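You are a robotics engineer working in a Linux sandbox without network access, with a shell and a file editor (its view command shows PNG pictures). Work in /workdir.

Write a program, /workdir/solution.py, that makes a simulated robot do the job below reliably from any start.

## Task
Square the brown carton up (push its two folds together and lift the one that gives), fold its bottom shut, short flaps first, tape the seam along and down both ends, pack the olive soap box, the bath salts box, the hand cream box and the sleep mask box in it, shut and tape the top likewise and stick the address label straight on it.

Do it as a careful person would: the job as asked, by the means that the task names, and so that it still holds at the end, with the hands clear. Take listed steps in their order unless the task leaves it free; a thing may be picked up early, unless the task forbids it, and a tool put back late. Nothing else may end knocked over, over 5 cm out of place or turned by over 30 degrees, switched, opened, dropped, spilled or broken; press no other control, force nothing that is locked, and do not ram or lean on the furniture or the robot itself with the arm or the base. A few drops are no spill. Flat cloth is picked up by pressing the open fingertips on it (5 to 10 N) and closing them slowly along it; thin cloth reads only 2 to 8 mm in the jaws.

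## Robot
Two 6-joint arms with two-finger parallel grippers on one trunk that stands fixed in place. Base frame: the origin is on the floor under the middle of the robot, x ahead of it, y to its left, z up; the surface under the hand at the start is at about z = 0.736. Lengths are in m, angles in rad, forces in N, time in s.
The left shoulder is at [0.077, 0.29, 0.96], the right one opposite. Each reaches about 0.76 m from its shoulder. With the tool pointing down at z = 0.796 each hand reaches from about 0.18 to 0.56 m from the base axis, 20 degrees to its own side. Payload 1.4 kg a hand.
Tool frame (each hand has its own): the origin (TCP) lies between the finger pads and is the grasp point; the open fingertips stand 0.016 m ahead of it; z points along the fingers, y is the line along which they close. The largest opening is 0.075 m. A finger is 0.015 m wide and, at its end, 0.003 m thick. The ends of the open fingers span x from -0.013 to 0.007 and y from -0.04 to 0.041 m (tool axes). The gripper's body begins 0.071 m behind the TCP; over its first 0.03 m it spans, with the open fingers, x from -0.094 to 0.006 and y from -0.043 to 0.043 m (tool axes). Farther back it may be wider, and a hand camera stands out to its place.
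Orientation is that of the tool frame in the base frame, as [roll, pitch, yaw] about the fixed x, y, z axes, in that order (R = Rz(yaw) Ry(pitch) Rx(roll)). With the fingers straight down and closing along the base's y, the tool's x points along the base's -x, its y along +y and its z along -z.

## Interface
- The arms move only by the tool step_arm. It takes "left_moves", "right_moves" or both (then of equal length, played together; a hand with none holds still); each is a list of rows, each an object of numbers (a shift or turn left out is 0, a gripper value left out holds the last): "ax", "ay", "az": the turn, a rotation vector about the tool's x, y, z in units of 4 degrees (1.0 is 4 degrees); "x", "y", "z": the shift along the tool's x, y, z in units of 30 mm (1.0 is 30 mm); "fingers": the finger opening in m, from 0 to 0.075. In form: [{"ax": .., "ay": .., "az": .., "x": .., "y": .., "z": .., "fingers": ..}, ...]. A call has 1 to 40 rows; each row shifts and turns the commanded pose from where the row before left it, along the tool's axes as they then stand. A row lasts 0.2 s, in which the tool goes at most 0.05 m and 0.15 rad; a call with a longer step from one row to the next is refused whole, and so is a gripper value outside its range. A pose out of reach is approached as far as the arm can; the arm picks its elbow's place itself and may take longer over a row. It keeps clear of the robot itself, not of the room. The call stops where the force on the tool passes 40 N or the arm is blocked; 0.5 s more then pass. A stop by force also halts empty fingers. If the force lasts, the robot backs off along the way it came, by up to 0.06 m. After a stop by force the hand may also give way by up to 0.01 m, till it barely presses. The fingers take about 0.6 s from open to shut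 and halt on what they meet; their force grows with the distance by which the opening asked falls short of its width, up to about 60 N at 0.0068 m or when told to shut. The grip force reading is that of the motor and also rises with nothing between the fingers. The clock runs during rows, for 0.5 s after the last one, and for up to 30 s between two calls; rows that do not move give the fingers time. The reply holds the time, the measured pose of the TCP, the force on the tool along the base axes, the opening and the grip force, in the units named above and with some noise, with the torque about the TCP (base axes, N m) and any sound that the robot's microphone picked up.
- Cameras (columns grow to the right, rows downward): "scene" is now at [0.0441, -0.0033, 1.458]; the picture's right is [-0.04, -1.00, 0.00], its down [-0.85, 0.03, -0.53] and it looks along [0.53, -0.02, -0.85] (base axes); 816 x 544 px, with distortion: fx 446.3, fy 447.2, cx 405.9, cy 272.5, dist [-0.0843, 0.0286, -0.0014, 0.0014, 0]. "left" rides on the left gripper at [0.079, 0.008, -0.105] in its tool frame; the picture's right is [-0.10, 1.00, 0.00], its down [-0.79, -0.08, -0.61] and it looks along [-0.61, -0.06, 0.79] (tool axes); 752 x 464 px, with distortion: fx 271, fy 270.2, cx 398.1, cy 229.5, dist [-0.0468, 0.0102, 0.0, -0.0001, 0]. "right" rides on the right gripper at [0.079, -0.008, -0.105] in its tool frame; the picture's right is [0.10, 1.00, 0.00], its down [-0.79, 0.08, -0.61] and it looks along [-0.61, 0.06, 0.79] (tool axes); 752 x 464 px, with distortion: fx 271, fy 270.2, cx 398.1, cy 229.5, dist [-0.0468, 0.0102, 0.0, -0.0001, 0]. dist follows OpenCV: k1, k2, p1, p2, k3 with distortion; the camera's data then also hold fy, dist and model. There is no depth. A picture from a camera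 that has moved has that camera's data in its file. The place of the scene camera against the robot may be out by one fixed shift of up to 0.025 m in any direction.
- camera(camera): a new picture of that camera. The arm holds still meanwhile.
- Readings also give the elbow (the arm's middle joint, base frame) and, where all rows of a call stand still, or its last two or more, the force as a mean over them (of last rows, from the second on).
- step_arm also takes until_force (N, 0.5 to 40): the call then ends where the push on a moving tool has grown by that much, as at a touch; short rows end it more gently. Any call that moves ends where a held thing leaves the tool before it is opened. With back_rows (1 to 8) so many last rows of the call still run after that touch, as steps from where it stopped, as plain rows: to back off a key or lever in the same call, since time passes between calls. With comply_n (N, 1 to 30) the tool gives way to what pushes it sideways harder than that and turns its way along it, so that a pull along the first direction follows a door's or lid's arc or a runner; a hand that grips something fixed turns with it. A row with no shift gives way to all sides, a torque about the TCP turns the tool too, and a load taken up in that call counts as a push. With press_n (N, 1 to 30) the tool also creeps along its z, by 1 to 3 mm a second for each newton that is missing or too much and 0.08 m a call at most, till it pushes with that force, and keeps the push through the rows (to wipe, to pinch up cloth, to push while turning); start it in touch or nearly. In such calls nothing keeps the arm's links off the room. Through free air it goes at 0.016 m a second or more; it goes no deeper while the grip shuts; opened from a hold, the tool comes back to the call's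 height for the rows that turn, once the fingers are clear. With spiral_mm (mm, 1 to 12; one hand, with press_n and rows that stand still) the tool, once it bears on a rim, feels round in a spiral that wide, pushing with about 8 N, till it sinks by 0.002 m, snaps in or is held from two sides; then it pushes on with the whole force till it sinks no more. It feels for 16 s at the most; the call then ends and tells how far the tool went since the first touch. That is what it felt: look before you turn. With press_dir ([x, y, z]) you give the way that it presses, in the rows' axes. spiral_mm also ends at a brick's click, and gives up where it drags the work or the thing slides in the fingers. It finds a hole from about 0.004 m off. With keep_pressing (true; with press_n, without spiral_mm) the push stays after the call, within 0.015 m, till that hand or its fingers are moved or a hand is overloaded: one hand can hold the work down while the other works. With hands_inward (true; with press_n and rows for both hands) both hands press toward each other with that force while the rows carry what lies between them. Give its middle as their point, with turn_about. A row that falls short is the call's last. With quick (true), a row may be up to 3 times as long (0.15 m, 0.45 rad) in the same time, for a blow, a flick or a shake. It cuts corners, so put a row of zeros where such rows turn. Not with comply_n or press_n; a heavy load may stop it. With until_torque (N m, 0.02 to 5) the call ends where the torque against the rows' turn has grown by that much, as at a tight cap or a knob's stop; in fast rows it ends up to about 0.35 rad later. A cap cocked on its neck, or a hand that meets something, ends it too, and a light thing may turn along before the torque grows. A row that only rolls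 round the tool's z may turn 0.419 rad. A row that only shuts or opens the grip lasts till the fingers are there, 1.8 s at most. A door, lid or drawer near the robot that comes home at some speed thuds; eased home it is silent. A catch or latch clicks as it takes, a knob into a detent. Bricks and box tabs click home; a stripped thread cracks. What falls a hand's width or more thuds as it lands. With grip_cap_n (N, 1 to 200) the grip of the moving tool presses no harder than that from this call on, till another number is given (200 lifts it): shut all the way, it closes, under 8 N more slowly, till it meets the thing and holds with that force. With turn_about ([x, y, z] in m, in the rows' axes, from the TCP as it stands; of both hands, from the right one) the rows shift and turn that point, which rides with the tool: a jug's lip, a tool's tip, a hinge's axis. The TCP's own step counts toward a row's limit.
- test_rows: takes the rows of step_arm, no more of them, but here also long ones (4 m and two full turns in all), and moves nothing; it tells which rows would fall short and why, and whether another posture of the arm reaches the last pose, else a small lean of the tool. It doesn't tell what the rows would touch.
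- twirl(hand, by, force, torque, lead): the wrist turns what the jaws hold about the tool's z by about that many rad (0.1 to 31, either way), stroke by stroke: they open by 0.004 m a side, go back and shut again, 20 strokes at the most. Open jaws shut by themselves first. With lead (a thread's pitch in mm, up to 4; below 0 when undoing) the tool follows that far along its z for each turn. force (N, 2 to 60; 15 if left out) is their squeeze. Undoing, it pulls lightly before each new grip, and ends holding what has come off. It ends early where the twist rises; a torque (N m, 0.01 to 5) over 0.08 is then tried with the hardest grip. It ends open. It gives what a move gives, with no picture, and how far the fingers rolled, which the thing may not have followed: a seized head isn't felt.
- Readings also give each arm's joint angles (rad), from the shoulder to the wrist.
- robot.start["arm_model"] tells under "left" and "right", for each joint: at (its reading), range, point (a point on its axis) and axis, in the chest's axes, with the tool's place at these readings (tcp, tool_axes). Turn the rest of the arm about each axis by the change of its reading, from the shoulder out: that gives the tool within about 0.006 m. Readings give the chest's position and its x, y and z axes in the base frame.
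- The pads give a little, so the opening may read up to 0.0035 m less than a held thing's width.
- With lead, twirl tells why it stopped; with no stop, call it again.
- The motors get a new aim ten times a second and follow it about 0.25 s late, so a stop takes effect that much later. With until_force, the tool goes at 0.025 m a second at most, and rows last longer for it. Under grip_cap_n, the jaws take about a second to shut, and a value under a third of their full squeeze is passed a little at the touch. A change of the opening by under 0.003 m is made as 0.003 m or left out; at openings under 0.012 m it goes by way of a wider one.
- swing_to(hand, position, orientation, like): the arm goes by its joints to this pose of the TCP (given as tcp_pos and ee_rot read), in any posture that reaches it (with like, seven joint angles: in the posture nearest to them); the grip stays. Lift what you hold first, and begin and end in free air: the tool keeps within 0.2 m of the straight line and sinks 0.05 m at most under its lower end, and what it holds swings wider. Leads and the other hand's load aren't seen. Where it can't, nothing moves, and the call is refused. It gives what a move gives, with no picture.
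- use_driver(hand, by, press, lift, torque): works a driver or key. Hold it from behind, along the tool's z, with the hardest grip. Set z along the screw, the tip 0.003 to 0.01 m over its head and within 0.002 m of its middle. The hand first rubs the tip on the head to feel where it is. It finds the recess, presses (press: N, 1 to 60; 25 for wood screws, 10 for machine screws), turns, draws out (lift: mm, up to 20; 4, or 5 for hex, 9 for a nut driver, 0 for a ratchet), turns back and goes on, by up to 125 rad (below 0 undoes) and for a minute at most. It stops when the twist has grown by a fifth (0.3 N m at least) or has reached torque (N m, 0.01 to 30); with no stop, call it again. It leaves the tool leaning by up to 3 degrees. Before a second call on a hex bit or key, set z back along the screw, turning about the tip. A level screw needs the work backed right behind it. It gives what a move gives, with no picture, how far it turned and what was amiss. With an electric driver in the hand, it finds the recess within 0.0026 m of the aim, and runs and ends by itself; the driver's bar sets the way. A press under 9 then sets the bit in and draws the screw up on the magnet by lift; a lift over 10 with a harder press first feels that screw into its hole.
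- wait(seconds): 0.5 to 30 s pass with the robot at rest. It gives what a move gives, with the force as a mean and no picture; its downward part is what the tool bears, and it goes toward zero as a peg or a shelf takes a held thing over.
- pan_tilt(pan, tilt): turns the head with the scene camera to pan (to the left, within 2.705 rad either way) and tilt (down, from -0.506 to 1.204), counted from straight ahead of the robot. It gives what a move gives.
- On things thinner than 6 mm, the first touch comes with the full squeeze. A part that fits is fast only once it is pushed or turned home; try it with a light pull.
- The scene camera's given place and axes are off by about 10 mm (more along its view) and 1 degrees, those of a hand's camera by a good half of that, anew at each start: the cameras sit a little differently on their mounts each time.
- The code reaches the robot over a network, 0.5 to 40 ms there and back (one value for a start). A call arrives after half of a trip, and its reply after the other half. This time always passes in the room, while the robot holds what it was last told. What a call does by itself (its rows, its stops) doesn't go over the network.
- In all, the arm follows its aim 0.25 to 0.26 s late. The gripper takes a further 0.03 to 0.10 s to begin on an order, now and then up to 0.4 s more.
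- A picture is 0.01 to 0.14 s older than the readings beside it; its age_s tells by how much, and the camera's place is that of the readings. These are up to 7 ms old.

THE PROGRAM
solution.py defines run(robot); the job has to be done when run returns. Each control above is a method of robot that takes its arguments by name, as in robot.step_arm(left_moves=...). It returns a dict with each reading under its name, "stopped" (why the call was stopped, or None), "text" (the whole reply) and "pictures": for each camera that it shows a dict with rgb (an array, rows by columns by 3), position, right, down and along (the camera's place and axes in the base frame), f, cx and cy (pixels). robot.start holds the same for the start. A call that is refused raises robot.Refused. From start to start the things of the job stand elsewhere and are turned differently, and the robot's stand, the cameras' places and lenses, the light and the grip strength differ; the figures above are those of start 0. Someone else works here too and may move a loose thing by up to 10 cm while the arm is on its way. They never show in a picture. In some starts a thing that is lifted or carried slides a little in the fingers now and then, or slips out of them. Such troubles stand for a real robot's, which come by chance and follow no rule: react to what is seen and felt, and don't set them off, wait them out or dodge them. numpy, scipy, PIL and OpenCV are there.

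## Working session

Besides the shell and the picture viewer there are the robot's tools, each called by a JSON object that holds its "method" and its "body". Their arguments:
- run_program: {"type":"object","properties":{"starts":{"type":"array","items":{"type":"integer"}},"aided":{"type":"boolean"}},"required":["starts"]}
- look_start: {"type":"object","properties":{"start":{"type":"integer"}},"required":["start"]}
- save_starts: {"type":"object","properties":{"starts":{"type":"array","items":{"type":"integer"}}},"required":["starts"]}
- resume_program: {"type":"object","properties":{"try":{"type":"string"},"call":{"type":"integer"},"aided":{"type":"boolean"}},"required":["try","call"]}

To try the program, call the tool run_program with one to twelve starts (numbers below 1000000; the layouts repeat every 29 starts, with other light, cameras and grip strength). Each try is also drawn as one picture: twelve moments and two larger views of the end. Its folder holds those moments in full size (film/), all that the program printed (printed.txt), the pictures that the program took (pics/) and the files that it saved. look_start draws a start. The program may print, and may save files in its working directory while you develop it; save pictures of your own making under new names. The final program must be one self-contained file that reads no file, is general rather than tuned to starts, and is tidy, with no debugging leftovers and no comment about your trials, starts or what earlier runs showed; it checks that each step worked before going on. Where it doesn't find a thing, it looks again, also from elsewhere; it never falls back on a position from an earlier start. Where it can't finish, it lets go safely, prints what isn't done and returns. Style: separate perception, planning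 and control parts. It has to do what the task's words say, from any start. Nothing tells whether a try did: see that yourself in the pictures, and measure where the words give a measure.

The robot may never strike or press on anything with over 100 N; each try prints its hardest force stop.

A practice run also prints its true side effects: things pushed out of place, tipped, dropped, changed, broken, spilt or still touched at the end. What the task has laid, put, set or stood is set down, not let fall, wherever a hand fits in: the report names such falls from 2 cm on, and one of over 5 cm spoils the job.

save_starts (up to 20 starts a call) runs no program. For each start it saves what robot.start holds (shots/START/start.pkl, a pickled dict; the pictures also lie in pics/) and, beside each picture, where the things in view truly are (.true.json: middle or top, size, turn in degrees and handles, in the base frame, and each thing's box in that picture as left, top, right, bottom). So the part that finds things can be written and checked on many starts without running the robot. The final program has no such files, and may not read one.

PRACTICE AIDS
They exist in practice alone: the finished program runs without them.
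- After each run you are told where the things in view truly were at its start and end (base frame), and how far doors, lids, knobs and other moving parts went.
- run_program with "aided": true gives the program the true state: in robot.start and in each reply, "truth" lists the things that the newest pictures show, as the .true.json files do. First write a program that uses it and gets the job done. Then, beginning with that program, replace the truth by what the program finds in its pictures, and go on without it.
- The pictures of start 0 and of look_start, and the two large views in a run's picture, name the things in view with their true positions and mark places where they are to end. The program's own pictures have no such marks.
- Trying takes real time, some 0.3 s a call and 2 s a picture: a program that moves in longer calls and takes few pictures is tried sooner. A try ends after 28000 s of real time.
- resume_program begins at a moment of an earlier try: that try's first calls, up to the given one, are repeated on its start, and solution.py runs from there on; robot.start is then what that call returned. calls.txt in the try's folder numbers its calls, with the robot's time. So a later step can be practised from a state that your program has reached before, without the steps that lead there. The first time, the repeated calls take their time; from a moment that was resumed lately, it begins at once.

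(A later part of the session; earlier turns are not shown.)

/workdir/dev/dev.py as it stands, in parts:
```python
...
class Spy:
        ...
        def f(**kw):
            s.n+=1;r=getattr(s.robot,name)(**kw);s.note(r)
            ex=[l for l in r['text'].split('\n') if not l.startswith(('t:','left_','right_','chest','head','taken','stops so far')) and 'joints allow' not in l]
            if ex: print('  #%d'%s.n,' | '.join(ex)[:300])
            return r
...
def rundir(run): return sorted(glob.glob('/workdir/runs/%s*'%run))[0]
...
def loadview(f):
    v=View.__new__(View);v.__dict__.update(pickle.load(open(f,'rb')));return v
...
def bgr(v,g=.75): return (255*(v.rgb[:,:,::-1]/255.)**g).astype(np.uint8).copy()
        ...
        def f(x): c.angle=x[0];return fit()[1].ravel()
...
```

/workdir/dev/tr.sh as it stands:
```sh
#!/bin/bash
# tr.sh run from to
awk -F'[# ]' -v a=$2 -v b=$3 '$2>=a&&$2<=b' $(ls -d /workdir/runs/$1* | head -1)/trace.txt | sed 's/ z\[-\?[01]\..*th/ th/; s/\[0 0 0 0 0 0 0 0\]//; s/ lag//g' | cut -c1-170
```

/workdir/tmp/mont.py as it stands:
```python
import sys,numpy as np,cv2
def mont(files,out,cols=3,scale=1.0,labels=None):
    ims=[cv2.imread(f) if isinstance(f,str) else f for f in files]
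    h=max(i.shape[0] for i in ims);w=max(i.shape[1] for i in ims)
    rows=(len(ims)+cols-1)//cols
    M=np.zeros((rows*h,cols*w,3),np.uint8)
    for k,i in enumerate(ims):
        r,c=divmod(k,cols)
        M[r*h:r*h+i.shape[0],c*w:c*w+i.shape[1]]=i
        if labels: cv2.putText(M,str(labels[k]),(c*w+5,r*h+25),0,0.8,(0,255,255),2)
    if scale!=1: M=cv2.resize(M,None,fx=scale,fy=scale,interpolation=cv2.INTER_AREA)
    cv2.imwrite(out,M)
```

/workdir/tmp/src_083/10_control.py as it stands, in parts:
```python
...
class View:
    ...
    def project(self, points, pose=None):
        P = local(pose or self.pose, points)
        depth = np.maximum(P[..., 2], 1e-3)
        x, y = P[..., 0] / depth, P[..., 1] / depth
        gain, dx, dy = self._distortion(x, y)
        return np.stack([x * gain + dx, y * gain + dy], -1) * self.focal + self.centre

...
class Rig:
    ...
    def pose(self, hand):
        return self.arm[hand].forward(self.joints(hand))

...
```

{"method": "run_program", "body": {"starts": [31,33,35,36,37,38], "aided": true}}

```text
start 31: the program ran to its end; ended at 821 s after 488 calls; force stops 0; side effects: none; picture: runs/084_start31/film.png
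truly, at the start (base frame, m): brown carton middle [0.534, -0.117, 0.742], turned -97.0 degrees; olive soap box middle [0.438, 0.154, 0.756], turned 140.0 degrees; brown carton inside top [0.489, -0.112, 0.824], turned -97.0 degrees; bath salts box middle [0.462, 0.265, 0.761], turned -42.0 degrees; hand cream box middle [0.529, 0.102, 0.756], turned -77.0 degrees; sleep mask box middle [0.625, 0.311, 0.754], turned -54.0 degrees; address label middle [0.644, 0.173, 0.816], turned -111.0 degrees; brown carton front bottom flap middle [0.443, -0.106, 0.742], turned to 0.0 degrees (shut 90.0, open 0.0); brown carton left bottom flap middle [0.451, -0.077, 0.749], turned to 0.0 degrees (shut 90.0, open 0.0); brown carton back bottom flap middle [0.423, -0.265, 0.752], turned to 0.0 degrees (shut 90.0, open 0.0); brown carton right bottom flap middle [0.424, -0.295, 0.745], turned to -0.0 degrees (shut 90.0, open 0.0); brown carton left wall middle [0.537, -0.087, 0.749], turned to 2.0 degrees (shut 90.0, open 0.0); brown carton back wall middle [0.514, -0.276, 0.752], turned to 178.0 degrees (shut 90.0, open 0.0); twine spool middle [0.523, 0.396, 0.783], turned -86.0 degrees; brown carton left top flap middle [0.624, -0.098, 0.749], turned to 0.0 degrees (shut 90.0, open 0.0); brown carton front top flap middle [0.624, -0.128, 0.742], turned to 0.0 degrees (shut 90.0, open 0.0)
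truly, at the end (base frame, m): brown carton middle [0.566, -0.186, 0.793], turned -93.0 degrees; olive soap box middle [0.538, -0.14, 0.763], turned -95.0 degrees; bath salts box middle [0.54, -0.224, 0.768], turned -93.0 degrees; hand cream box middle [0.435, -0.006, 0.756], turned -19.0 degrees; brown carton left top flap middle [0.49, -0.071, 0.88], turned to -0.4 degrees (shut 90.0, open 0.0); brown carton left wall middle [0.49, -0.071, 0.793], turned to 89.9 degrees (shut 90.0, open 0.0); brown carton back top flap middle [0.404, -0.179, 0.884], turned to 1.3 degrees (shut 90.0, open 0.0); brown carton back wall middle [0.403, -0.179, 0.793], turned to 90.1 degrees (shut 90.0, open 0.0); brown carton front top flap middle [0.566, -0.186, 0.884], turned to 0.5 degrees (shut 90.0, open 0.0); brown carton back bottom flap middle [0.444, -0.181, 0.742], turned to 90.2 degrees (shut 90.0, open 0.0); brown carton front bottom flap middle [0.526, -0.185, 0.742], turned to 90.2 degrees (shut 90.0, open 0.0); brown carton right top flap middle [0.48, -0.294, 0.88], turned to 0.6 degrees (shut 90.0, open 0.0); brown carton right bottom flap middle [0.482, -0.254, 0.746], turned to 89.9 degrees (shut 90.0, open 0.0); brown carton right wall middle [0.48, -0.295, 0.793], turned to 89.9 degrees (shut 90.0, open 0.0)
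truly, parts that move: brown carton front bottom flap turns from 90 (shut) to 0 (open) degrees: 0 at the start, 0 to 90.3 on the way, 90.2 at the end; brown carton left bottom flap turns from 90 (shut) to 0 (open) degrees: 0 at the start, -38.3 to 133.6 on the way, 89.9 at the end; brown carton back bottom flap turns from 90 (shut) to 0 (open) degrees: 0 at the start, -1.8 to 90.3 on the way, 90.2 at the end; brown carton right bottom flap turns from 90 (shut) to 0 (open) degrees: -0 at the start, -5.6 to 143.6 on the way, 89.9 at the end; brown carton left wall turns from 90 (shut) to 0 (open) degrees: 2 at the start, 2 to 133.2 on the way, 89.9 at the end; brown carton back wall turns from 90 (shut) to 0 (open) degrees: 178 at the start, 46.8 to 178 on the way, 90.1 at the end; brown carton left top flap turns from 90 (shut) to 0 (open) degrees: 0 at the start, -0.5 to 0 on the way, -0.4 at the end; brown carton front top flap turns from 90 (shut) to 0 (open) degrees: 0 at the start, -1 to 1.4 on the way, 0.5 at the end
Trouble with packing the hand cream box: the hand cream box is not to be seen.
Trouble with packing the hand cream box: the hand cream box is not to be seen.
Trouble with packing the hand cream box: the hand cream box is not to be seen.

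start 33: the program ran to its end; ended at 1305 s after 777 calls; force stops 0; side effects: none; picture: runs/084_start33/film.png
truly, at the start (base frame, m): brown carton middle [0.474, -0.181, 0.741], turned -88.0 degrees; olive soap box middle [0.349, -0.011, 0.755], turned 148.0 degrees; brown carton inside top [0.429, -0.182, 0.822], turned -88.0 degrees; bath salts box middle [0.313, 0.107, 0.76], turned 126.0 degrees; hand cream box middle [0.467, 0.001, 0.755], turned -37.0 degrees; sleep mask box middle [0.471, 0.157, 0.753], turned 58.0 degrees; address label middle [0.582, 0.032, 0.814], turned -88.0 degrees; brown carton front bottom flap middle [0.382, -0.184, 0.741], turned to 0.0 degrees (shut 90.0, open 0.0); brown carton back bottom flap middle [0.387, -0.344, 0.75], turned to 0.0 degrees (shut 90.0, open 0.0); brown carton left bottom flap middle [0.385, -0.154, 0.747], turned to 0.0 degrees (shut 90.0, open 0.0); brown carton back wall middle [0.479, -0.341, 0.75], turned to 178.0 degrees (shut 90.0, open 0.0); twine spool middle [0.439, 0.278, 0.78], turned -88.0 degrees; brown carton left wall middle [0.473, -0.151, 0.747], turned to 2.0 degrees (shut 90.0, open 0.0); brown carton left top flap middle [0.56, -0.148, 0.747], turned to 0.0 degrees (shut 90.0, open 0.0); brown carton front top flap middle [0.565, -0.178, 0.741], turned to 0.0 degrees (shut 90.0, open 0.0); brown carton back top flap middle [0.57, -0.338, 0.75], turned to 0.0 degrees (shut 90.0, open 0.0)
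truly, at the end (base frame, m): brown carton middle [0.542, -0.185, 0.791], turned -75.0 degrees; address label middle [0.431, -0.216, 0.844], turned -166.0 degrees; brown carton right top flap middle [0.481, -0.275, 0.838], turned to 90.0 degrees (shut 90.0, open 0.0); red tape gun middle [0.51, -0.567, 0.768], turned 8.0 degrees; brown carton right wall middle [0.492, -0.314, 0.791], turned to 89.9 degrees (shut 90.0, open 0.0); brown carton back top flap middle [0.423, -0.217, 0.842], turned to 90.3 degrees (shut 90.0, open 0.0); brown carton back wall middle [0.384, -0.228, 0.791], turned to 90.1 degrees (shut 90.0, open 0.0); brown carton front top flap middle [0.503, -0.196, 0.842], turned to 90.2 degrees (shut 90.0, open 0.0); note pad middle [0.463, -0.792, 0.745], turned -96.0 degrees; brown carton left top flap middle [0.444, -0.138, 0.838], turned to 90.0 degrees (shut 90.0, open 0.0); twine spool middle [0.439, 0.278, 0.78], turned -88.0 degrees
truly, parts that move: brown carton front bottom flap turns from 90 (shut) to 0 (open) degrees: 0 at the start, 0 to 90.3 on the way, 90 at the end; brown carton back bottom flap turns from 90 (shut) to 0 (open) degrees: 0 at the start, -1.5 to 90.3 on the way, 90 at the end; brown carton left bottom flap turns from 90 (shut) to 0 (open) degrees: 0 at the start, -40.9 to 133.3 on the way, 89.7 at the end; brown carton back wall turns from 90 (shut) to 0 (open) degrees: 178 at the start, 46.9 to 178 on the way, 90.1 at the end; brown carton left wall turns from 90 (shut) to 0 (open) degrees: 2 at the start, 2 to 133.1 on the way, 89.9 at the end; brown carton left top flap turns from 90 (shut) to 0 (open) degrees: 0 at the start, -3.8 to 134.7 on the way, 90 at the end; brown carton front top flap turns from 90 (shut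) to 0 (open) degrees: 0 at the start, -3 to 90.3 on the way, 90.2 at the end; brown carton back top flap turns from 90 (shut) to 0 (open) degrees: 0 at the start, 0 to 90.3 on the way, 90.3 at the end
Trouble with shutting and taping the bottom: the work has moved out of reach.
Trouble with packing the hand cream box: the hand cream box is not where it was.

start 35: the program ran to its end; ended at 912 s after 542 calls; force stops 0; side effects: none; picture: runs/084_start35/film.png
truly, at the start (base frame, m): brown carton middle [0.443, -0.179, 0.744], turned -72.0 degrees; olive soap box middle [0.492, 0.085, 0.756], turned -105.0 degrees; brown carton inside top [0.401, -0.193, 0.826], turned -72.0 degrees; bath salts box middle [0.337, 0.239, 0.761], turned -109.0 degrees; hand cream box middle [0.563, 0.266, 0.756], turned -83.0 degrees; sleep mask box middle [0.467, 0.19, 0.754], turned -73.0 degrees; address label middle [0.65, 0.01, 0.817], turned -68.0 degrees; brown carton left bottom flap middle [0.351, -0.178, 0.751], turned to 0.0 degrees (shut 90.0, open 0.0); brown carton front bottom flap middle [0.357, -0.207, 0.744], turned to 0.0 degrees (shut 90.0, open 0.0); brown carton left wall middle [0.434, -0.15, 0.751], turned to 2.0 degrees (shut 90.0, open 0.0); twine spool middle [0.447, 0.334, 0.789], turned -89.0 degrees; brown carton back bottom flap middle [0.406, -0.359, 0.753], turned to 0.0 degrees (shut 90.0, open 0.0); brown carton left top flap middle [0.517, -0.123, 0.751], turned to 0.0 degrees (shut 90.0, open 0.0); brown carton front top flap middle [0.53, -0.151, 0.744], turned to 0.0 degrees (shut 90.0, open 0.0); brown carton back wall middle [0.493, -0.331, 0.753], turned to 178.0 degrees (shut 90.0, open 0.0); brown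 carton back top flap middle [0.58, -0.303, 0.753], turned to 0.0 degrees (shut 90.0, open 0.0)
truly, at the end (base frame, m): brown carton middle [0.494, -0.205, 0.794], turned -98.0 degrees; olive soap box middle [0.472, -0.16, 0.763], turned 81.0 degrees; hand cream box middle [0.569, 0.26, 0.756], turned -82.0 degrees; address label middle [0.65, 0.01, 0.817], turned -68.0 degrees; twine spool middle [0.447, 0.334, 0.789], turned -89.0 degrees; toilet roll middle [0.667, 0.329, 0.791], turned 91.0 degrees; brown carton right top flap middle [0.398, -0.306, 0.882], turned to 0.4 degrees (shut 90.0, open 0.0); label feeder middle [0.674, 0.02, 0.78], turned -68.0 degrees; red tape gun middle [0.46, -0.555, 0.771], turned 40.0 degrees; brown carton right wall middle [0.398, -0.306, 0.794], turned to 88.8 degrees (shut 90.0, open 0.0); toilet roll middle [0.857, 0.344, 0.791], turned 161.0 degrees; brown carton left top flap middle [0.428, -0.084, 0.882], turned to -0.4 degrees (shut 90.0, open 0.0); brown carton back top flap middle [0.332, -0.186, 0.886], turned to 0.6 degrees (shut 90.0, open 0.0); toilet roll middle [0.881, 0.164, 0.791], turned -129.0 degrees; brown carton front top flap middle [0.494, -0.205, 0.886], turned to 0.6 degrees (shut 90.0, open 0.0); brown carton left wall middle [0.428, -0.085, 0.794], turned to 88.8 degrees (shut 90.0, open 0.0)
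truly, parts that move: brown carton left bottom flap turns from 90 (shut) to 0 (open) degrees: 0 at the start, -35.7 to 132.1 on the way, 89.9 at the end; brown carton front bottom flap turns from 90 (shut) to 0 (open) degrees: 0 at the start, -0.8 to 90.3 on the way, 90.2 at the end; brown carton left wall turns from 90 (shut) to 0 (open) degrees: 2 at the start, 2 to 135 on the way, 88.8 at the end; brown carton back bottom flap turns from 90 (shut) to 0 (open) degrees: 0 at the start, -1.4 to 90.3 on the way, 90.2 at the end; brown carton left top flap turns from 90 (shut) to 0 (open) degrees: 0 at the start, -0.5 to 0 on the way, -0.4 at the end; brown carton front top flap turns from 90 (shut) to 0 (open) degrees: 0 at the start, -0.5 to 1.6 on the way, 0.6 at the end; brown carton back wall turns from 90 (shut) to 0 (open) degrees: 178 at the start, 45 to 178 on the way, 91.2 at the end; brown carton back top flap turns from 90 (shut) to 0 (open) degrees: 0 at the start, 0 to 1.4 on the way, 0.6 at the end
Trouble with squaring the carton up: an arm was stopped: stopped in row 8 (right hand): the arm was blocked (hand on something out
Trouble with packing the hand cream box: the left hand has missed its grip.
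Trouble with packing the hand cream box: the left hand has missed its grip.
Trouble with packing the hand cream box: the hand cream box is not where it was.

start 36: the program ran to its end; ended at 820 s after 484 calls; force stops 0; side effects: none; picture: runs/084_start36/film.png
truly, at the start (base frame, m): brown carton middle [0.39, -0.135, 0.744], turned -87.0 degrees; olive soap box middle [0.34, 0.112, 0.756], turned 162.0 degrees; brown carton inside top [0.345, -0.138, 0.826], turned -87.0 degrees; bath salts box middle [0.647, 0.138, 0.761], turned -68.0 degrees; hand cream box middle [0.493, 0.272, 0.756], turned 65.0 degrees; sleep mask box middle [0.347, 0.201, 0.754], turned -9.0 degrees; address label middle [0.444, 0.111, 0.817], turned -92.0 degrees; brown carton left bottom flap middle [0.301, -0.11, 0.751], turned to 0.0 degrees (shut 90.0, open 0.0); brown carton front bottom flap middle [0.299, -0.14, 0.744], turned to 0.0 degrees (shut 90.0, open 0.0); brown carton left wall middle [0.388, -0.105, 0.751], turned to 2.0 degrees (shut 90.0, open 0.0); label feeder middle [0.47, 0.11, 0.78], turned -92.0 degrees; brown carton left top flap middle [0.476, -0.101, 0.751], turned to 0.0 degrees (shut 90.0, open 0.0); twine spool middle [0.428, 0.365, 0.784], turned -88.0 degrees; brown carton front top flap middle [0.481, -0.131, 0.744], turned to 0.0 degrees (shut 90.0, open 0.0); brown carton back bottom flap middle [0.306, -0.3, 0.754], turned to 0.0 degrees (shut 90.0, open 0.0); brown carton back wall middle [0.398, -0.295, 0.754], turned to 178.0 degrees (shut 90.0, open 0.0)
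truly, at the end (base frame, m): brown carton middle [0.464, -0.261, 0.795], turned -94.0 degrees; olive soap box middle [0.437, -0.222, 0.764], turned -93.0 degrees; hand cream box middle [0.493, 0.272, 0.756], turned 65.0 degrees; sleep mask box middle [0.347, 0.201, 0.754], turned -9.0 degrees; address label middle [0.444, 0.111, 0.817], turned -92.0 degrees; brown carton right top flap middle [0.374, -0.37, 0.882], turned to 0.5 degrees (shut 90.0, open 0.0); brown carton right wall middle [0.374, -0.37, 0.795], turned to 87.6 degrees (shut 90.0, open 0.0); red tape gun middle [0.403, -0.584, 0.771], turned 30.0 degrees; brown carton back top flap middle [0.3, -0.256, 0.886], turned to 0.5 degrees (shut 90.0, open 0.0); brown carton front top flap middle [0.463, -0.261, 0.886], turned to 0.9 degrees (shut 90.0, open 0.0); brown carton back wall middle [0.3, -0.256, 0.795], turned to 92.4 degrees (shut 90.0, open 0.0); note pad middle [0.453, -0.704, 0.748], turned -96.0 degrees; brown carton back bottom flap middle [0.341, -0.259, 0.744], turned to 90.2 degrees (shut 90.0, open 0.0); brown carton left top flap middle [0.39, -0.147, 0.882], turned to -0.5 degrees (shut 90.0, open 0.0); brown carton left bottom flap middle [0.388, -0.188, 0.748], turned to 89.9 degrees (shut 90.0, open 0.0); brown carton left wall middle [0.389, -0.147, 0.795], turned to 87.6 degrees (shut 90.0, open 0.0)
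truly, parts that move: brown carton left bottom flap turns from 90 (shut) to 0 (open) degrees: 0 at the start, -38.5 to 133.2 on the way, 89.9 at the end; brown carton front bottom flap turns from 90 (shut) to 0 (open) degrees: 0 at the start, -1.9 to 90.3 on the way, 90.2 at the end; brown carton left wall turns from 90 (shut) to 0 (open) degrees: 2 at the start, 2 to 135 on the way, 87.6 at the end; brown carton left top flap turns from 90 (shut) to 0 (open) degrees: 0 at the start, -0.5 to 0 on the way, -0.5 at the end; brown carton front top flap turns from 90 (shut) to 0 (open) degrees: 0 at the start, 0 to 1.6 on the way, 0.9 at the end; brown carton back bottom flap turns from 90 (shut) to 0 (open) degrees: 0 at the start, -1.4 to 90.3 on the way, 90.2 at the end; brown carton back wall turns from 90 (shut) to 0 (open) degrees: 178 at the start, 45 to 178 on the way, 92.4 at the end; brown carton back top flap turns from 90 (shut) to 0 (open) degrees: 0 at the start, 0 to 4.7 on the way, 0.5 at the end
/workdir/dev/dev.py:65: UserWarning: Optimal rotation is not uniquely or poorly defined for the given sets of vectors.
  R=Rotation.align_vectors(B-B.mean(0),A-A.mean(0))[0].as_matrix();P=(B.mean(0)-R@A.mean(0),R)
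Trouble with packing the bath salts box: the bath salts box is not where it was.
Trouble with packing the hand cream box: there is no room for it.
Trouble with packing the hand cream box: there is no room for it.
Trouble with packing the hand cream box: there is no room for it.

start 37: the program ran to its end; ended at 456 s after 263 calls; force stops 0; side effects: none; picture: runs/084_start37/film.png
truly, at the start (base frame, m): brown carton middle [0.426, -0.206, 0.742], turned -73.0 degrees; olive soap box middle [0.433, 0.027, 0.755], turned 14.0 degrees; brown carton inside top [0.383, -0.219, 0.824], turned -73.0 degrees; bath salts box middle [0.295, -0.012, 0.76], turned -39.0 degrees; hand cream box middle [0.298, 0.099, 0.755], turned 53.0 degrees; sleep mask box middle [0.481, 0.177, 0.753], turned -131.0 degrees; address label middle [0.584, 0.041, 0.816], turned -110.0 degrees; brown carton left bottom flap middle [0.334, -0.202, 0.749], turned to 0.0 degrees (shut 90.0, open 0.0); brown carton front bottom flap middle [0.339, -0.232, 0.742], turned to 0.0 degrees (shut 90.0, open 0.0); brown carton left wall middle [0.417, -0.177, 0.749], turned to 2.0 degrees (shut 90.0, open 0.0); brown carton left top flap middle [0.501, -0.152, 0.749], turned to 0.0 degrees (shut 90.0, open 0.0); brown carton front top flap middle [0.513, -0.179, 0.742], turned to 0.0 degrees (shut 90.0, open 0.0); brown carton back bottom flap middle [0.385, -0.385, 0.752], turned to 0.0 degrees (shut 90.0, open 0.0); twine spool middle [0.392, 0.285, 0.781], turned -88.0 degrees; brown carton back wall middle [0.472, -0.359, 0.752], turned to 178.0 degrees (shut 90.0, open 0.0); brown carton back top flap middle [0.56, -0.332, 0.752], turned to 0.0 degrees (shut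 90.0, open 0.0)
truly, at the end (base frame, m): brown carton middle [0.361, -0.085, 0.872], turned -90.0 degrees; bath salts box middle [0.295, -0.012, 0.76], turned -39.0 degrees; brown carton right bottom flap middle [0.443, -0.195, 0.959], turned to 7.1 degrees (shut 90.0, open 0.0); brown carton right wall middle [0.443, -0.2, 0.872], turned to 87.7 degrees (shut 90.0, open 0.0); brown carton left bottom flap middle [0.441, -0.014, 0.934], turned to 68.4 degrees (shut 90.0, open 0.0); brown carton front bottom flap middle [0.362, -0.085, 0.963], turned to 1.0 degrees (shut 90.0, open 0.0); brown carton back bottom flap middle [0.526, -0.091, 0.963], turned to -1.5 degrees (shut 90.0, open 0.0); brown carton back wall middle [0.525, -0.091, 0.872], turned to 92.3 degrees (shut 90.0, open 0.0); brown carton right top flap middle [0.443, -0.2, 0.784], turned to 0.6 degrees (shut 90.0, open 0.0); brown carton front top flap middle [0.36, -0.085, 0.781], turned to -1.2 degrees (shut 90.0, open 0.0); brown carton back top flap middle [0.524, -0.091, 0.781], turned to 1.3 degrees (shut 90.0, open 0.0); label feeder middle [0.608, 0.032, 0.778], turned -110.0 degrees; red tape gun middle [0.41, -0.595, 0.769], turned 31.0 degrees; toilet roll middle [0.612, 0.281, 0.792], turned 92.0 degrees; leaflet middle [0.835, -0.223, 0.873], turned -86.0 degrees
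truly, parts that move: brown carton left bottom flap turns from 90 (shut) to 0 (open) degrees: 0 at the start, -39.2 to 128.3 on the way, 68.4 at the end; brown carton front bottom flap turns from 90 (shut) to 0 (open) degrees: 0 at the start, 0 to 2.4 on the way, 1 at the end; brown carton left wall turns from 90 (shut) to 0 (open) degrees: 2 at the start, 2 to 132.5 on the way, 87.7 at the end; brown carton left top flap turns from 90 (shut) to 0 (open) degrees: 0 at the start, -0.4 to 0.7 on the way, 0.7 at the end; brown carton front top flap turns from 90 (shut) to 0 (open) degrees: 0 at the start, -5.9 to 1.6 on the way, -1.2 at the end; brown carton back bottom flap turns from 90 (shut) to 0 (open) degrees: 0 at the start, -2 to 0 on the way, -1.5 at the end; brown carton back wall turns from 90 (shut) to 0 (open) degrees: 178 at the start, 47.5 to 178 on the way, 92.3 at the end; brown carton back top flap turns from 90 (shut) to 0 (open) degrees: 0 at the start, 0 to 1.3 on the way, 1.3 at the end
Trouble with shutting and taping the bottom: the right hand has slipped or is caught.
Trouble with shutting and taping the bottom: the right hand has slipped or is caught.
Trouble with shutting and taping the bottom: the right hand has slipped or is caught.

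start 38: the program ran to its end; ended at 234 s after 120 calls; force stops 0; side effects: none; picture: runs/084_start38/film.png
truly, at the start (base frame, m): brown carton middle [0.384, -0.274, 0.75], turned 0.0 degrees; olive soap box middle [0.365, -0.052, 0.763], turned 88.0 degrees; brown carton inside top [0.384, -0.319, 0.832], turned 0.0 degrees; bath salts box middle [0.329, 0.107, 0.768], turned -108.0 degrees; hand cream box middle [0.44, -0.069, 0.763], turned 71.0 degrees; sleep mask box middle [0.442, 0.129, 0.761], turned -167.0 degrees; address label middle [0.563, -0.021, 0.824], turned -71.0 degrees; twine spool middle [0.421, 0.229, 0.791], turned -93.0 degrees; brown carton left wall middle [0.354, -0.274, 0.757], turned to 2.0 degrees (shut 90.0, open 0.0); brown carton left bottom flap middle [0.354, -0.362, 0.757], turned to 0.0 degrees (shut 90.0, open 0.0); brown carton left top flap middle [0.354, -0.187, 0.757], turned to 0.0 degrees (shut 90.0, open 0.0); brown carton front bottom flap middle [0.384, -0.365, 0.75], turned to 0.0 degrees (shut 90.0, open 0.0); brown carton front top flap middle [0.384, -0.183, 0.75], turned to 0.0 degrees (shut 90.0, open 0.0); brown carton back wall middle [0.544, -0.274, 0.76], turned to 178.0 degrees (shut 90.0, open 0.0); brown carton back bottom flap middle [0.544, -0.365, 0.76], turned to 0.0 degrees (shut 90.0, open 0.0); brown carton back top flap middle [0.544, -0.183, 0.76], turned to 0.0 degrees (shut 90.0, open 0.0)
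truly, at the end (base frame, m): olive soap box middle [0.316, 0.259, 0.763], turned -68.0 degrees; brown carton inside top [0.384, -0.319, 0.832], turned 0.0 degrees; bath salts box middle [0.329, 0.107, 0.768], turned -108.0 degrees; hand cream box middle [0.44, -0.069, 0.763], turned 71.0 degrees; sleep mask box middle [0.442, 0.129, 0.761], turned -167.0 degrees; address label middle [0.563, -0.021, 0.824], turned -71.0 degrees; red tape gun middle [0.429, -0.565, 0.777], turned -19.0 degrees; brown carton left bottom flap middle [0.354, -0.362, 0.757], turned to 0.0 degrees (shut 90.0, open 0.0); brown carton front bottom flap middle [0.384, -0.365, 0.75], turned to 0.0 degrees (shut 90.0, open 0.0); brown carton left wall middle [0.354, -0.274, 0.757], turned to 2.0 degrees (shut 90.0, open 0.0); brown carton back bottom flap middle [0.544, -0.365, 0.76], turned to 0.0 degrees (shut 90.0, open 0.0); brown carton back wall middle [0.544, -0.274, 0.76], turned to 178.0 degrees (shut 90.0, open 0.0); brown carton left top flap middle [0.354, -0.187, 0.757], turned to 0.0 degrees (shut 90.0, open 0.0); twine spool middle [0.421, 0.229, 0.791], turned -93.0 degrees; note pad middle [0.346, -0.838, 0.755], turned -101.0 degrees; brown carton front top flap middle [0.384, -0.183, 0.75], turned to 0.0 degrees (shut 90.0, open 0.0)
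truly, parts that move: brown carton left wall turns from 90 (shut) to 0 (open) degrees: 2 at the start, 2 to 2 on the way, 2 at the end; brown carton left bottom flap turns from 90 (shut) to 0 (open) degrees: 0 at the start, 0 to 0 on the way, 0 at the end; brown carton left top flap turns from 90 (shut) to 0 (open) degrees: 0 at the start, 0 to 0 on the way, 0 at the end; brown carton front bottom flap turns from 90 (shut) to 0 (open) degrees: 0 at the start, 0 to 0 on the way, 0 at the end; brown carton front top flap turns from 90 (shut) to 0 (open) degrees: 0 at the start, 0 to 0 on the way, 0 at the end; brown carton back wall turns from 90 (shut) to 0 (open) degrees: 178 at the start, 178 to 178 on the way, 178 at the end; brown carton back bottom flap turns from 90 (shut) to 0 (open) degrees: 0 at the start, 0 to 0 on the way, 0 at the end; brown carton back top flap turns from 90 (shut) to 0 (open) degrees: 0 at the start, 0 to 0 on the way, 0 at the end
Trouble with squaring the carton up: there is no room for it.
Trouble with squaring the carton up: there is no room for it.
Trouble with squaring the carton up: there is no room for it.
```

```bash
cd /workdir; for s in 31 35 36 37 38 33; do echo "--- $s"; cut -c1-170 runs/084_start$s/log.txt; done
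```

```text
--- 31
== step 1 at call 54 t 102 cpu 15
> #54 open_up (0.52 -0.18 -97) 
> #84 stand_up (0.46 -0.11 -84) 
  #92 stopped in row 2 (left hand): the held thing left the tool; the commanded pose is now the measured one
== step 2 at call 126 t 222 cpu 27
> #126 move_gun (0.46 -0.58 39) 
> #143 tuck (0.46 -0.10 -90) 
> #165 fold (0.51 -0.15 -50) 
> #203 tape (0.51 -0.15 -51) 
#208 gun d[-5 -1 0] r[0 0 0] ERR d[-6 -4 0] r[0 0 -1]
  #230 heard: rip
  #234 heard: rip
  #235 heard: rip
  #240 heard: rip, rip
  #241 heard: rip, rip
  #242 heard: rip
  #244 heard: rip
  #248 heard: rip
  #250 heard: rip
  #251 heard: snap
tape shares [None, 1.0, 1.0]
== step 3 at call 268 t 459 cpu 40
> #268 lay_down (0.48 -0.10 -92) 
> #288 set_upright (0.47 -0.19 -95) 
== step 4 at call 308 t 544 cpu 54
> #308 move_box (0.43 -0.01 -19) 
> #326 pack (-0.04 0.05 0) 
== step 5 at call 350 t 617 cpu 60
> #350 move_box (0.43 -0.01 -19) 
> #374 pack (0.04 0.05 180) 
== step 6 at call 400 t 697 cpu 65
> #400 move_box (0.43 -0.01 -19) 
> #421 pack (-0.05 -0.02 0) 
#427 box d[2 2 2] r[0 0 -1] FAILED
Trouble with packing the hand cream box: the hand cream box is not to be seen.
> #448 pack (-0.05 -0.02 0) 
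#454 box d[1 2 2] r[0 0 -1] FAILED
Trouble with packing the hand cream box: the hand cream box is not to be seen.
> #475 pack (-0.05 -0.02 0) 
#481 box d[2 3 2] r[0 0 -1] FAILED
Trouble with packing the hand cream box: the hand cream box is not to be seen.
== step end at call 487 t 818 cpu 77
--- 35
== step 1 at call 54 t 104 cpu 16
> #54 shift_flat (0.42 -0.16 -88) 
> #80 open_up (0.42 -0.15 -87) 
  #103 stopped in row 8 (right hand): the arm was blocked (hand on something outside); the commanded pose is now the measured one
Trouble with squaring the carton up: an arm was stopped: stopped in row 8 (right hand): the arm was blocked (hand on something outside); the commanded pose is now the mea
#127 find box d[2 0 0] r[0 0 3] ERR d[13 -41 15] r[0 0 -75]
> #133 open_up (0.41 -0.14 -87) 
> #165 stand_up (0.38 -0.15 -82) 
== step 2 at call 203 t 344 cpu 49
> #203 move_gun (0.45 -0.55 40) 
> #219 tuck (0.39 -0.14 -94) 
> #240 fold (0.41 -0.17 -54) 
> #276 tape (0.41 -0.17 -55) 
  #302 heard: rip
  #306 heard: rip
  #307 heard: rip
  #308 heard: rip
  #311 heard: rip, rip
  #312 heard: rip, rip
  #313 heard: rip
  #315 heard: rip
  #319 heard: rip
  #321 heard: rip
  #322 heard: snap
tape shares [1.0, 1.0, 1.0]
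== step 3 at call 340 t 575 cpu 61
> #340 lay_down (0.40 -0.13 -95) 
> #360 set_upright (0.41 -0.20 -96) 
== step 4 at call 380 t 656 cpu 71
> #380 move_box (0.38 -0.02 -4) 
> #402 pack (-0.04 0.05 0) 
== step 5 at call 424 t 728 cpu 77
> #424 move_box (0.38 -0.02 -4) 
> #445 pack (0.04 0.05 180) 
== step 6 at call 470 t 807 cpu 84
> #470 move_box (0.37 0.01 -24) 
#474 box d[-6 1 0] r[0 0 -4] ERR d[12 -35 15] r[0 0 -79]
Trouble with packing the hand cream box: the left hand has missed its grip.
#494 find box d[-4 -5 0] r[0 0 -3] ERR d[7 -39 15] r[0 0 -78]
> #500 move_box (0.37 0.01 -24) 
#505 box d[-17 13 0] r[0 0 16] ERR d[16 -20 15] r[0 0 -62]
Trouble with packing the hand cream box: the left hand has missed its grip.
#524 find box d[7 -5 0] r[0 0 -1] ERR d[9 -41 15] r[0 0 -79]
> #530 move_box (0.37 0.01 -24) 
#535 box d[-42 -1 -15] r[0 0 79] FAILED
Trouble with packing the hand cream box: the hand cream box is not where it was.
== step end at call 541 t 908 cpu 112
--- 36
== step 1 at call 54 t 99 cpu 16
> #54 shift_flat (0.39 -0.26 -105) 
> #80 open_up (0.40 -0.24 -105) 
> #115 stand_up (0.40 -0.13 -82) 
== step 2 at call 157 t 284 cpu 51
> #157 move_gun (0.40 -0.58 31) 
> #174 tuck (0.40 -0.12 -92) 
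> #196 fold (0.42 -0.16 -54) 
> #233 tape (0.42 -0.17 -55) 
  #258 heard: rip
  #262 heard: rip
  #263 heard: rip
  #268 heard: rip, rip
  #269 heard: rip, rip
  #270 heard: rip
  #272 heard: rip
  #276 heard: rip
  #277 heard: rip
  #279 heard: snap
tape shares [1.0, 1.0, 1.0]
== step 3 at call 295 t 512 cpu 62
> #295 lay_down (0.40 -0.14 -93) 
> #315 set_upright (0.38 -0.26 -95) -20 put_box:578 r.work, -20 put_box:579 r.work
== step 4 at call 335 t 599 cpu 80
> #335 pack (-0.04 0.05 0) 
== step 5 at call 359 t 644 cpu 82
> #359 move_box (0.38 -0.02 -4) 
#363 box d[-65 -5 0] r[0 0 -2] FAILED
Trouble with packing the bath salts box: the bath salts box is not where it was.
#398 find box d[-94 -73 0] r[0 0 -16] ERR d[-529 -695 191] r[0 0 12]
> #404 move_box (0.38 -0.03 -5) 
> #426 pack (0.04 0.05 180) 
== step 6 at call 450 t 794 cpu 104
Trouble with packing the hand cream box: there is no room for it.
#459 find box d[-7 -7 0] r[0 0 0] ERR d[-534 -703 191] r[0 0 12]
Trouble with packing the hand cream box: there is no room for it.
#474 find box d[3 3 0] r[0 0 2] ERR d[-532 -700 191] r[0 0 14]
Trouble with packing the hand cream box: there is no room for it.
== step end at call 483 t 794 cpu 127
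--- 37
== step 1 at call 54 t 105 cpu 16
> #54 move_gun (0.41 -0.59 32) 
#57 gun d[6 1 0] r[0 0 0] ERR d[10 1 0] r[0 0 0]
> #67 open_up (0.44 -0.26 -73) 
> #99 stand_up (0.40 -0.18 -95) 
== step 2 at call 140 t 279 cpu 53
> #140 tuck (0.40 -0.17 -102) 
> #162 fold (0.45 -0.19 -54) 
Trouble with shutting and taping the bottom: the right hand has slipped or is caught.
> #202 fold (0.45 -0.18 -54) 
Trouble with shutting and taping the bottom: the right hand has slipped or is caught.
> #242 fold (0.45 -0.18 -54) 
Trouble with shutting and taping the bottom: the right hand has slipped or is caught.
== step end at call 262 t 453 cpu 72
--- 38
== step 1 at call 54 t 102 cpu 17
> #54 move_box (0.31 0.26 112) 
Trouble with squaring the carton up: there is no room for it.
Trouble with squaring the carton up: there is no room for it.
Trouble with squaring the carton up: there is no room for it.
== step end at call 119 t 163 cpu 128
--- 33
== step 1 at call 54 t 102 cpu 17
> #54 move_box (0.38 0.21 -47) 
> #76 open_up (0.47 -0.25 -88) 
> #106 stand_up (0.37 -0.21 -91) 
== step 2 at call 147 t 268 cpu 46
> #147 move_gun (0.46 -0.58 39) 
> #163 tuck (0.37 -0.20 -98) 
> #185 fold (0.43 -0.17 -53) 
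Trouble with shutting and taping the bottom: the work has moved out of reach.
> #237 shift_open (0.39 -0.19 -95) 
> #252 fold (0.45 -0.22 -55) 
#258 carton d[0 2 0] r[0 0 -1] th90 up[18 87 2 86] lo[0 0 0 0] ERR d[-1 3 -2] r[0 0 -1] th1 up[-2 9 2 -1] lo[0 0 0 -1] ag0.91
> #286 tape (0.44 -0.23 -57) 
  #315 heard: rip
  #319 heard: rip
  #320 heard: rip
  #324 heard: rip, rip
  #325 heard: rip, rip
  #326 heard: rip
  #328 heard: rip
  #332 heard: rip
  #333 heard: rip
  #334 heard: rip
  #335 heard: snap
tape shares [1.0, 1.0, 1.0]
== step 3 at call 350 t 582 cpu 90
> #350 lay_down (0.38 -0.19 -94) 
> #370 set_upright (0.38 -0.25 -99) 
== step 4 at call 389 t 664 cpu 103
> #389 pack (-0.05 0.05 0) 
== step 5 at call 413 t 702 cpu 105
> #413 pack (0.04 0.05 180) 
== step 6 at call 438 t 746 cpu 107
> #438 move_box (0.39 -0.02 -17) 
#443 box d[-73 -10 -1] r[0 0 -2] FAILED
Trouble with packing the hand cream box: the hand cream box is not where it was.
> #474 move_box (0.38 -0.02 -4) 
> #497 pack (-0.05 -0.02 0) 
== step 7 at call 523 t 875 cpu 130
> #523 move_box (0.38 -0.02 -4) 
> #545 pack (0.05 -0.02 180) 
== step 8 at call 571 t 952 cpu 136
> #571 tuck (0.38 -0.24 -97) 
> #593 fold (0.42 -0.16 -55) 
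> #633 tape (0.41 -0.17 -57) 
  #660 heard: rip
  #661 heard: snap, rip
  #665 heard: rip
  #666 heard: rip
  #671 heard: rip, rip
  #672 heard: rip, rip
  #673 heard: rip
  #675 heard: rip
  #677 heard: rip
  #679 heard: rip
  #681 heard: rip, snap, rip
  #682 heard: snap
tape shares [1.0, 1.0, 1.0]
== step 9 at call 698 t 1160 cpu 151
> #698 shift_shut (0.46 -0.21 -81) 
> #720 take_label  
> #730 lay_label  
> #750 smooth_label  
== step 10 at call 759 t 1276 cpu 159
> #759 move_gun (0.51 -0.56 7) 
== step 11 at call 776 t 1302 cpu 159
```

View /workdir/runs/084_start33/film.png

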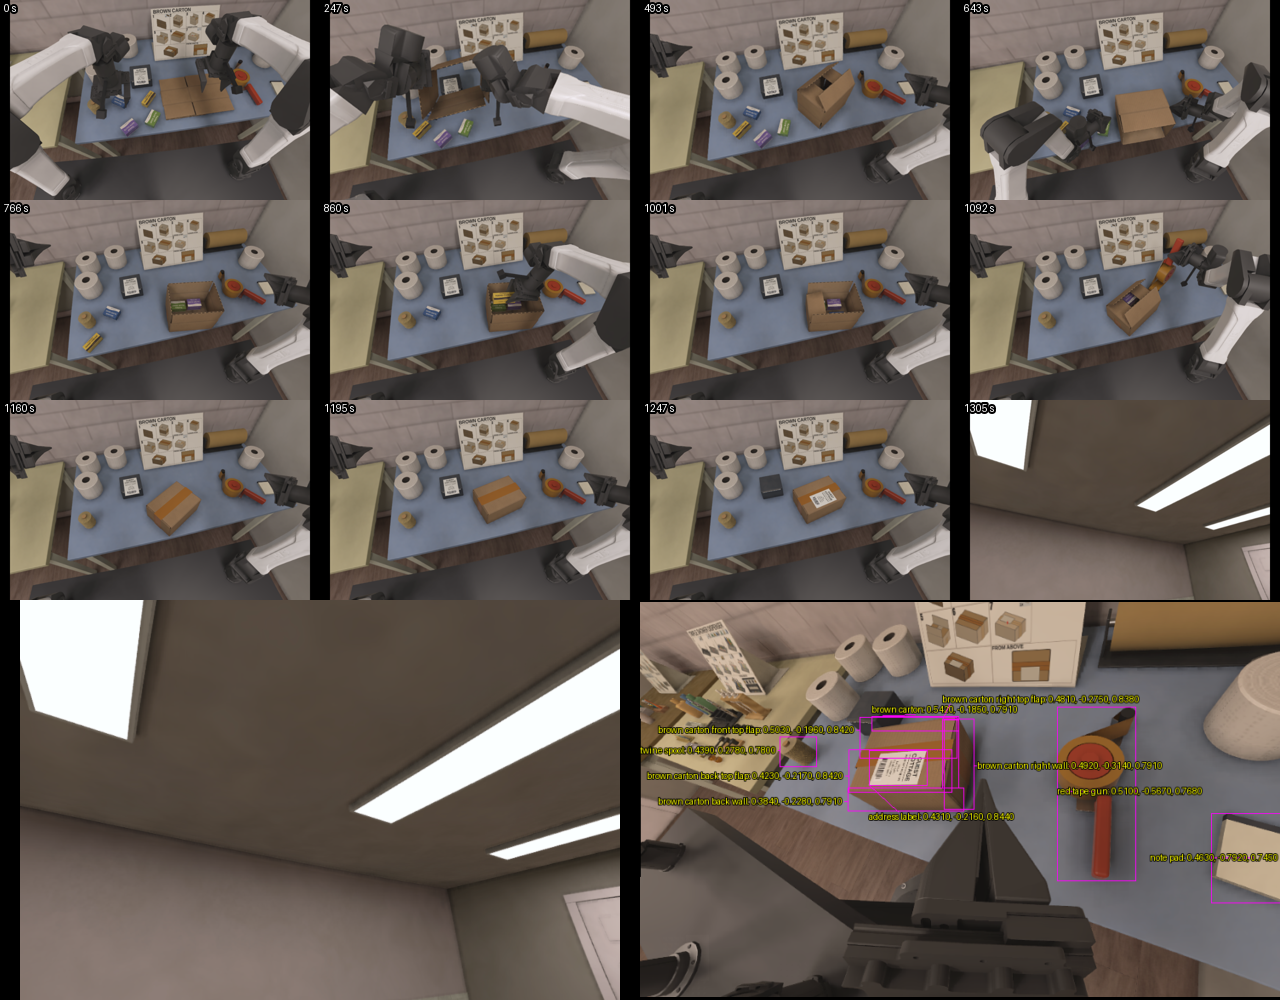

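```bash
cd /workdir && cat dev/v.py | head -30; ls runs/084_start33/pics | sed -n '1,6p;150,175p' | tr '\n' ' '; dev/tr.sh 084_start33 658 663;  dev/tr.sh 084_start33 677 684
```

```text
from dev import *
import argparse
ap=argparse.ArgumentParser();ap.add_argument('run',nargs='?');ap.add_argument('-s',default=':');ap.add_argument('-c',type=int,default=4);ap.add_argument('-z',type=float,default=1);ap.add_argument('--hz',type=float);ap.add_argument('--crop',default='250,60,750,440');ap.add_argument('--hcrop');ap.add_argument('-n');ap.add_argument('-k');ap.add_argument('--noflip',action='store_true')
a=ap.parse_args()
run=a.run or sorted(os.listdir('/workdir/runs'))[-1]
fs=sorted(glob.glob(rundir(run)+'/view_*.pkl'))
if a.k: fs=[f for f in fs if any((lambda r:int(r[0])<=int(f[-8:-4])<=int(r[-1]))(k.split('-')) for k in a.k.split(','))]
V=[loadview(f) for f in fs]
if a.n: V=[v for v in V if v.name in a.n.split(',')]
V=eval('V[%s]'%a.s);ims=[]
for v in V:
    im=bgr(v);cr=a.crop if v.name=='scene' else a.hcrop;z=a.z if v.name=='scene' else (a.hz or a.z*(1 if a.hcrop else .665))
    if cr: x0,y0,x1,y1=map(int,cr.split(','));im=im[y0:y1,x0:x1]
    if v.name!='scene' and not a.noflip: im=im[::-1,::-1]
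    ims.append(cv2.resize(im,None,fx=z,fy=z,interpolation=cv2.INTER_CUBIC if z>1 else cv2.INTER_AREA))
mont(ims,'/workdir/tmp/m0.png',min(a.c,len(ims)),1,[v.n for v in V])
000_left.json 000_left.png 000_right.json 000_right.png 000_scene.json 000_scene.png 255_left.png 256_right.json 256_right.png 257_scene.json 257_scene.png 258_left.json 258_left.png 259_right.json 259_right.png 260_scene.json 260_scene.png 261_left.json 261_left.png 262_right.json 262_right.png 263_scene.json 263_scene.png 264_left.json 264_left.png 265_right.json 265_right.png 270_scene.json 270_scene.png 271_left.json 271_left.png 272_right.json #658 carton d[6 0 1] r[0 1 0] th90 up[90 90 89 90] lo[89 90 90 90] ERR d[5 0 -2] r[0 1 0] th0 up[-1 0 -1 0] lo[0 0 0 0] ag0.90
#659 run_tape:426 r[0 0 0] P[0 0 0] w21.8 C[416 -167 791] y-58 th90 [0 0 0 0 90 90 90 90]
#660 run_tape:427 l[-2 -2 5] P[2 -4 -13] w34.4 r[-5 4 0] P[-2 4 -1] w21.8 C[416 -167 791] y-58 th90 [0 0 0 0 90 90 90 90]
#661 run_tape:428 r[-4 5 -2] P[-3 4 0] w21.8 C[416 -167 791] y-58 th90 [0 0 0 0 90 90 90 90]
#662 run_tape:429 r[-3 6 -1] P[-2 2 0] w21.8 C[416 -167 791] y-58 th90 [0 0 0 0 90 90 90 90]
#663 run_tape:430 l[-2 -2 5] P[1 -1 -13] w34.4 r[1 2 0] P[-1 -1 0] w21.8 C[416 -167 791] y-58 th90 [0 0 0 0 90 90 90 90]
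#677 run_tape:444 r[-6 3 -7] P[0 0 0] w21.8 C[416 -167 791] y-58 th90 [0 0 0 0 90 90 90 90]
#678 run_tape:445 r[-1 4 -2] P[1 0 -1] w21.8 C[416 -167 791] y-58 th90 [0 0 0 0 90 90 90 90]
#679 run_tape:447 l[1 2 2] P[-2 3 -11] w0.0 r[-2 5 1] P[5 -4 -2] w21.8 C[416 -167 791] y-58 th90 [0 0 0 0 90 90 90 90]
#680 run_tape:447 l[1 2 2] P[-2 3 -11] w0.0 r[-1 7 0] P[4 -5 -2] w21.8 C[416 -167 791] y-58 th90 [0 0 0 0 90 90 90 90]
#681 run_tape:447 l[1 2 2] P[-2 3 -11] w0.0 r[-1 6 0] P[3 -5 -1] w21.8 C[416 -167 791] y-58 th90 [0 0 0 0 90 90 90 90]
#682 run_tape:447 l[1 2 2] P[-2 3 -11] w0.0 r[-4 5 0] P[4 -4 -1] w21.8 C[416 -167 791] y-58 th90 [0 0 0 0 90 90 90 90]
#683 run_tape:447 l[1 2 2] P[-2 3 -11] w0.0 r[1 9 8] P[4 -4 -4] w21.8 C[416 -167 791] y-57 th90 [0 0 0 0 90 90 90 90]
#684 run_tape:448 l[4 -2 3] P[-1 1 -8] w0.0 r[-5 -1 -7] P[0 0 -1] w21.8 C[416 -167 791] y-57 th90 [0 0 0 0 90 90 90 90]
```

```bash
cd /workdir && cat > tmp/a1.py <<'E'
import sys;sys.path.insert(0,'/workdir/dev')
from dev import *
d=rundir('084_start33')
ims=[]
def crop(n,P,r,z):
    v=loadview(d+'/view_%04d.pkl'%n);x,y=v.project(np.array(P)).astype(int);im=bgr(v)[max(y-r,0):y+r,max(x-r,0):x+r]
    if v.name!='scene': im=im[::-1,::-1]
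    ims.append(cv2.resize(im,(400,400),interpolation=cv2.INTER_CUBIC))
ns=sorted(int(f[-8:-4]) for f in glob.glob(d+'/view_*.pkl'));print([n for n in ns if n>690])
for n in (697,698,719,720): crop(n,(.43,-.19,.8),70,3)
best=[]
for n in ns:
    v=loadview(d+'/view_%04d.pkl'%n)
    if 'leaflet' in v.truth:
        c=np.array(v.truth['leaflet']['centre']);best.append((norm(v.pose[0]-c)/v.focal[0],n,c))
best.sort(key=lambda t:t[0]);print([(round(b[0]*1000,2),b[1]) for b in best[:8]])
for b in best[:2]: crop(b[1],b[2],int(.19/b[0]),2)
mont(ims,'/workdir/tmp/m0.png',3,1,list(range(len(ims))))
E
python3 tmp/a1.py
```

```text
[693, 694, 695, 696, 697, 698, 703, 704, 705, 718, 719, 720, 724, 725, 736, 737, 745, 746, 747, 748, 749, 750, 754, 755, 756, 763, 764, 774, 775, 776]
[(np.float64(1.5), 756), (np.float64(1.6), 737), (np.float64(1.61), 649), (np.float64(1.9), 705), (np.float64(1.96), 704), (np.float64(2.31), 658), (np.float64(2.32), 654), (np.float64(2.57), 647)]Traceback (most recent call last):
  File "/workdir/tmp/a1.py", line 17, in <module>
    for b in best[:2]: crop(b[1],b[2],int(.19/b[0]),2)
                       ~~~~^^^^^^^^^^^^^^^^^^^^^^^^^^^
  File "/workdir/tmp/a1.py", line 8, in crop
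    ims.append(cv2.resize(im,(400,400),interpolation=cv2.INTER_CUBIC))
               ~~~~~~~~~~^^^^^^^^^^^^^^^^^^^^^^^^^^^^^^^^^^^^^^^^^^^^
cv2.error: OpenCV(4.12.0) /io/opencv/modules/imgproc/src/resize.cpp:4208: error: (-215:Assertion failed) !ssize.empty() in function 'resize'
```

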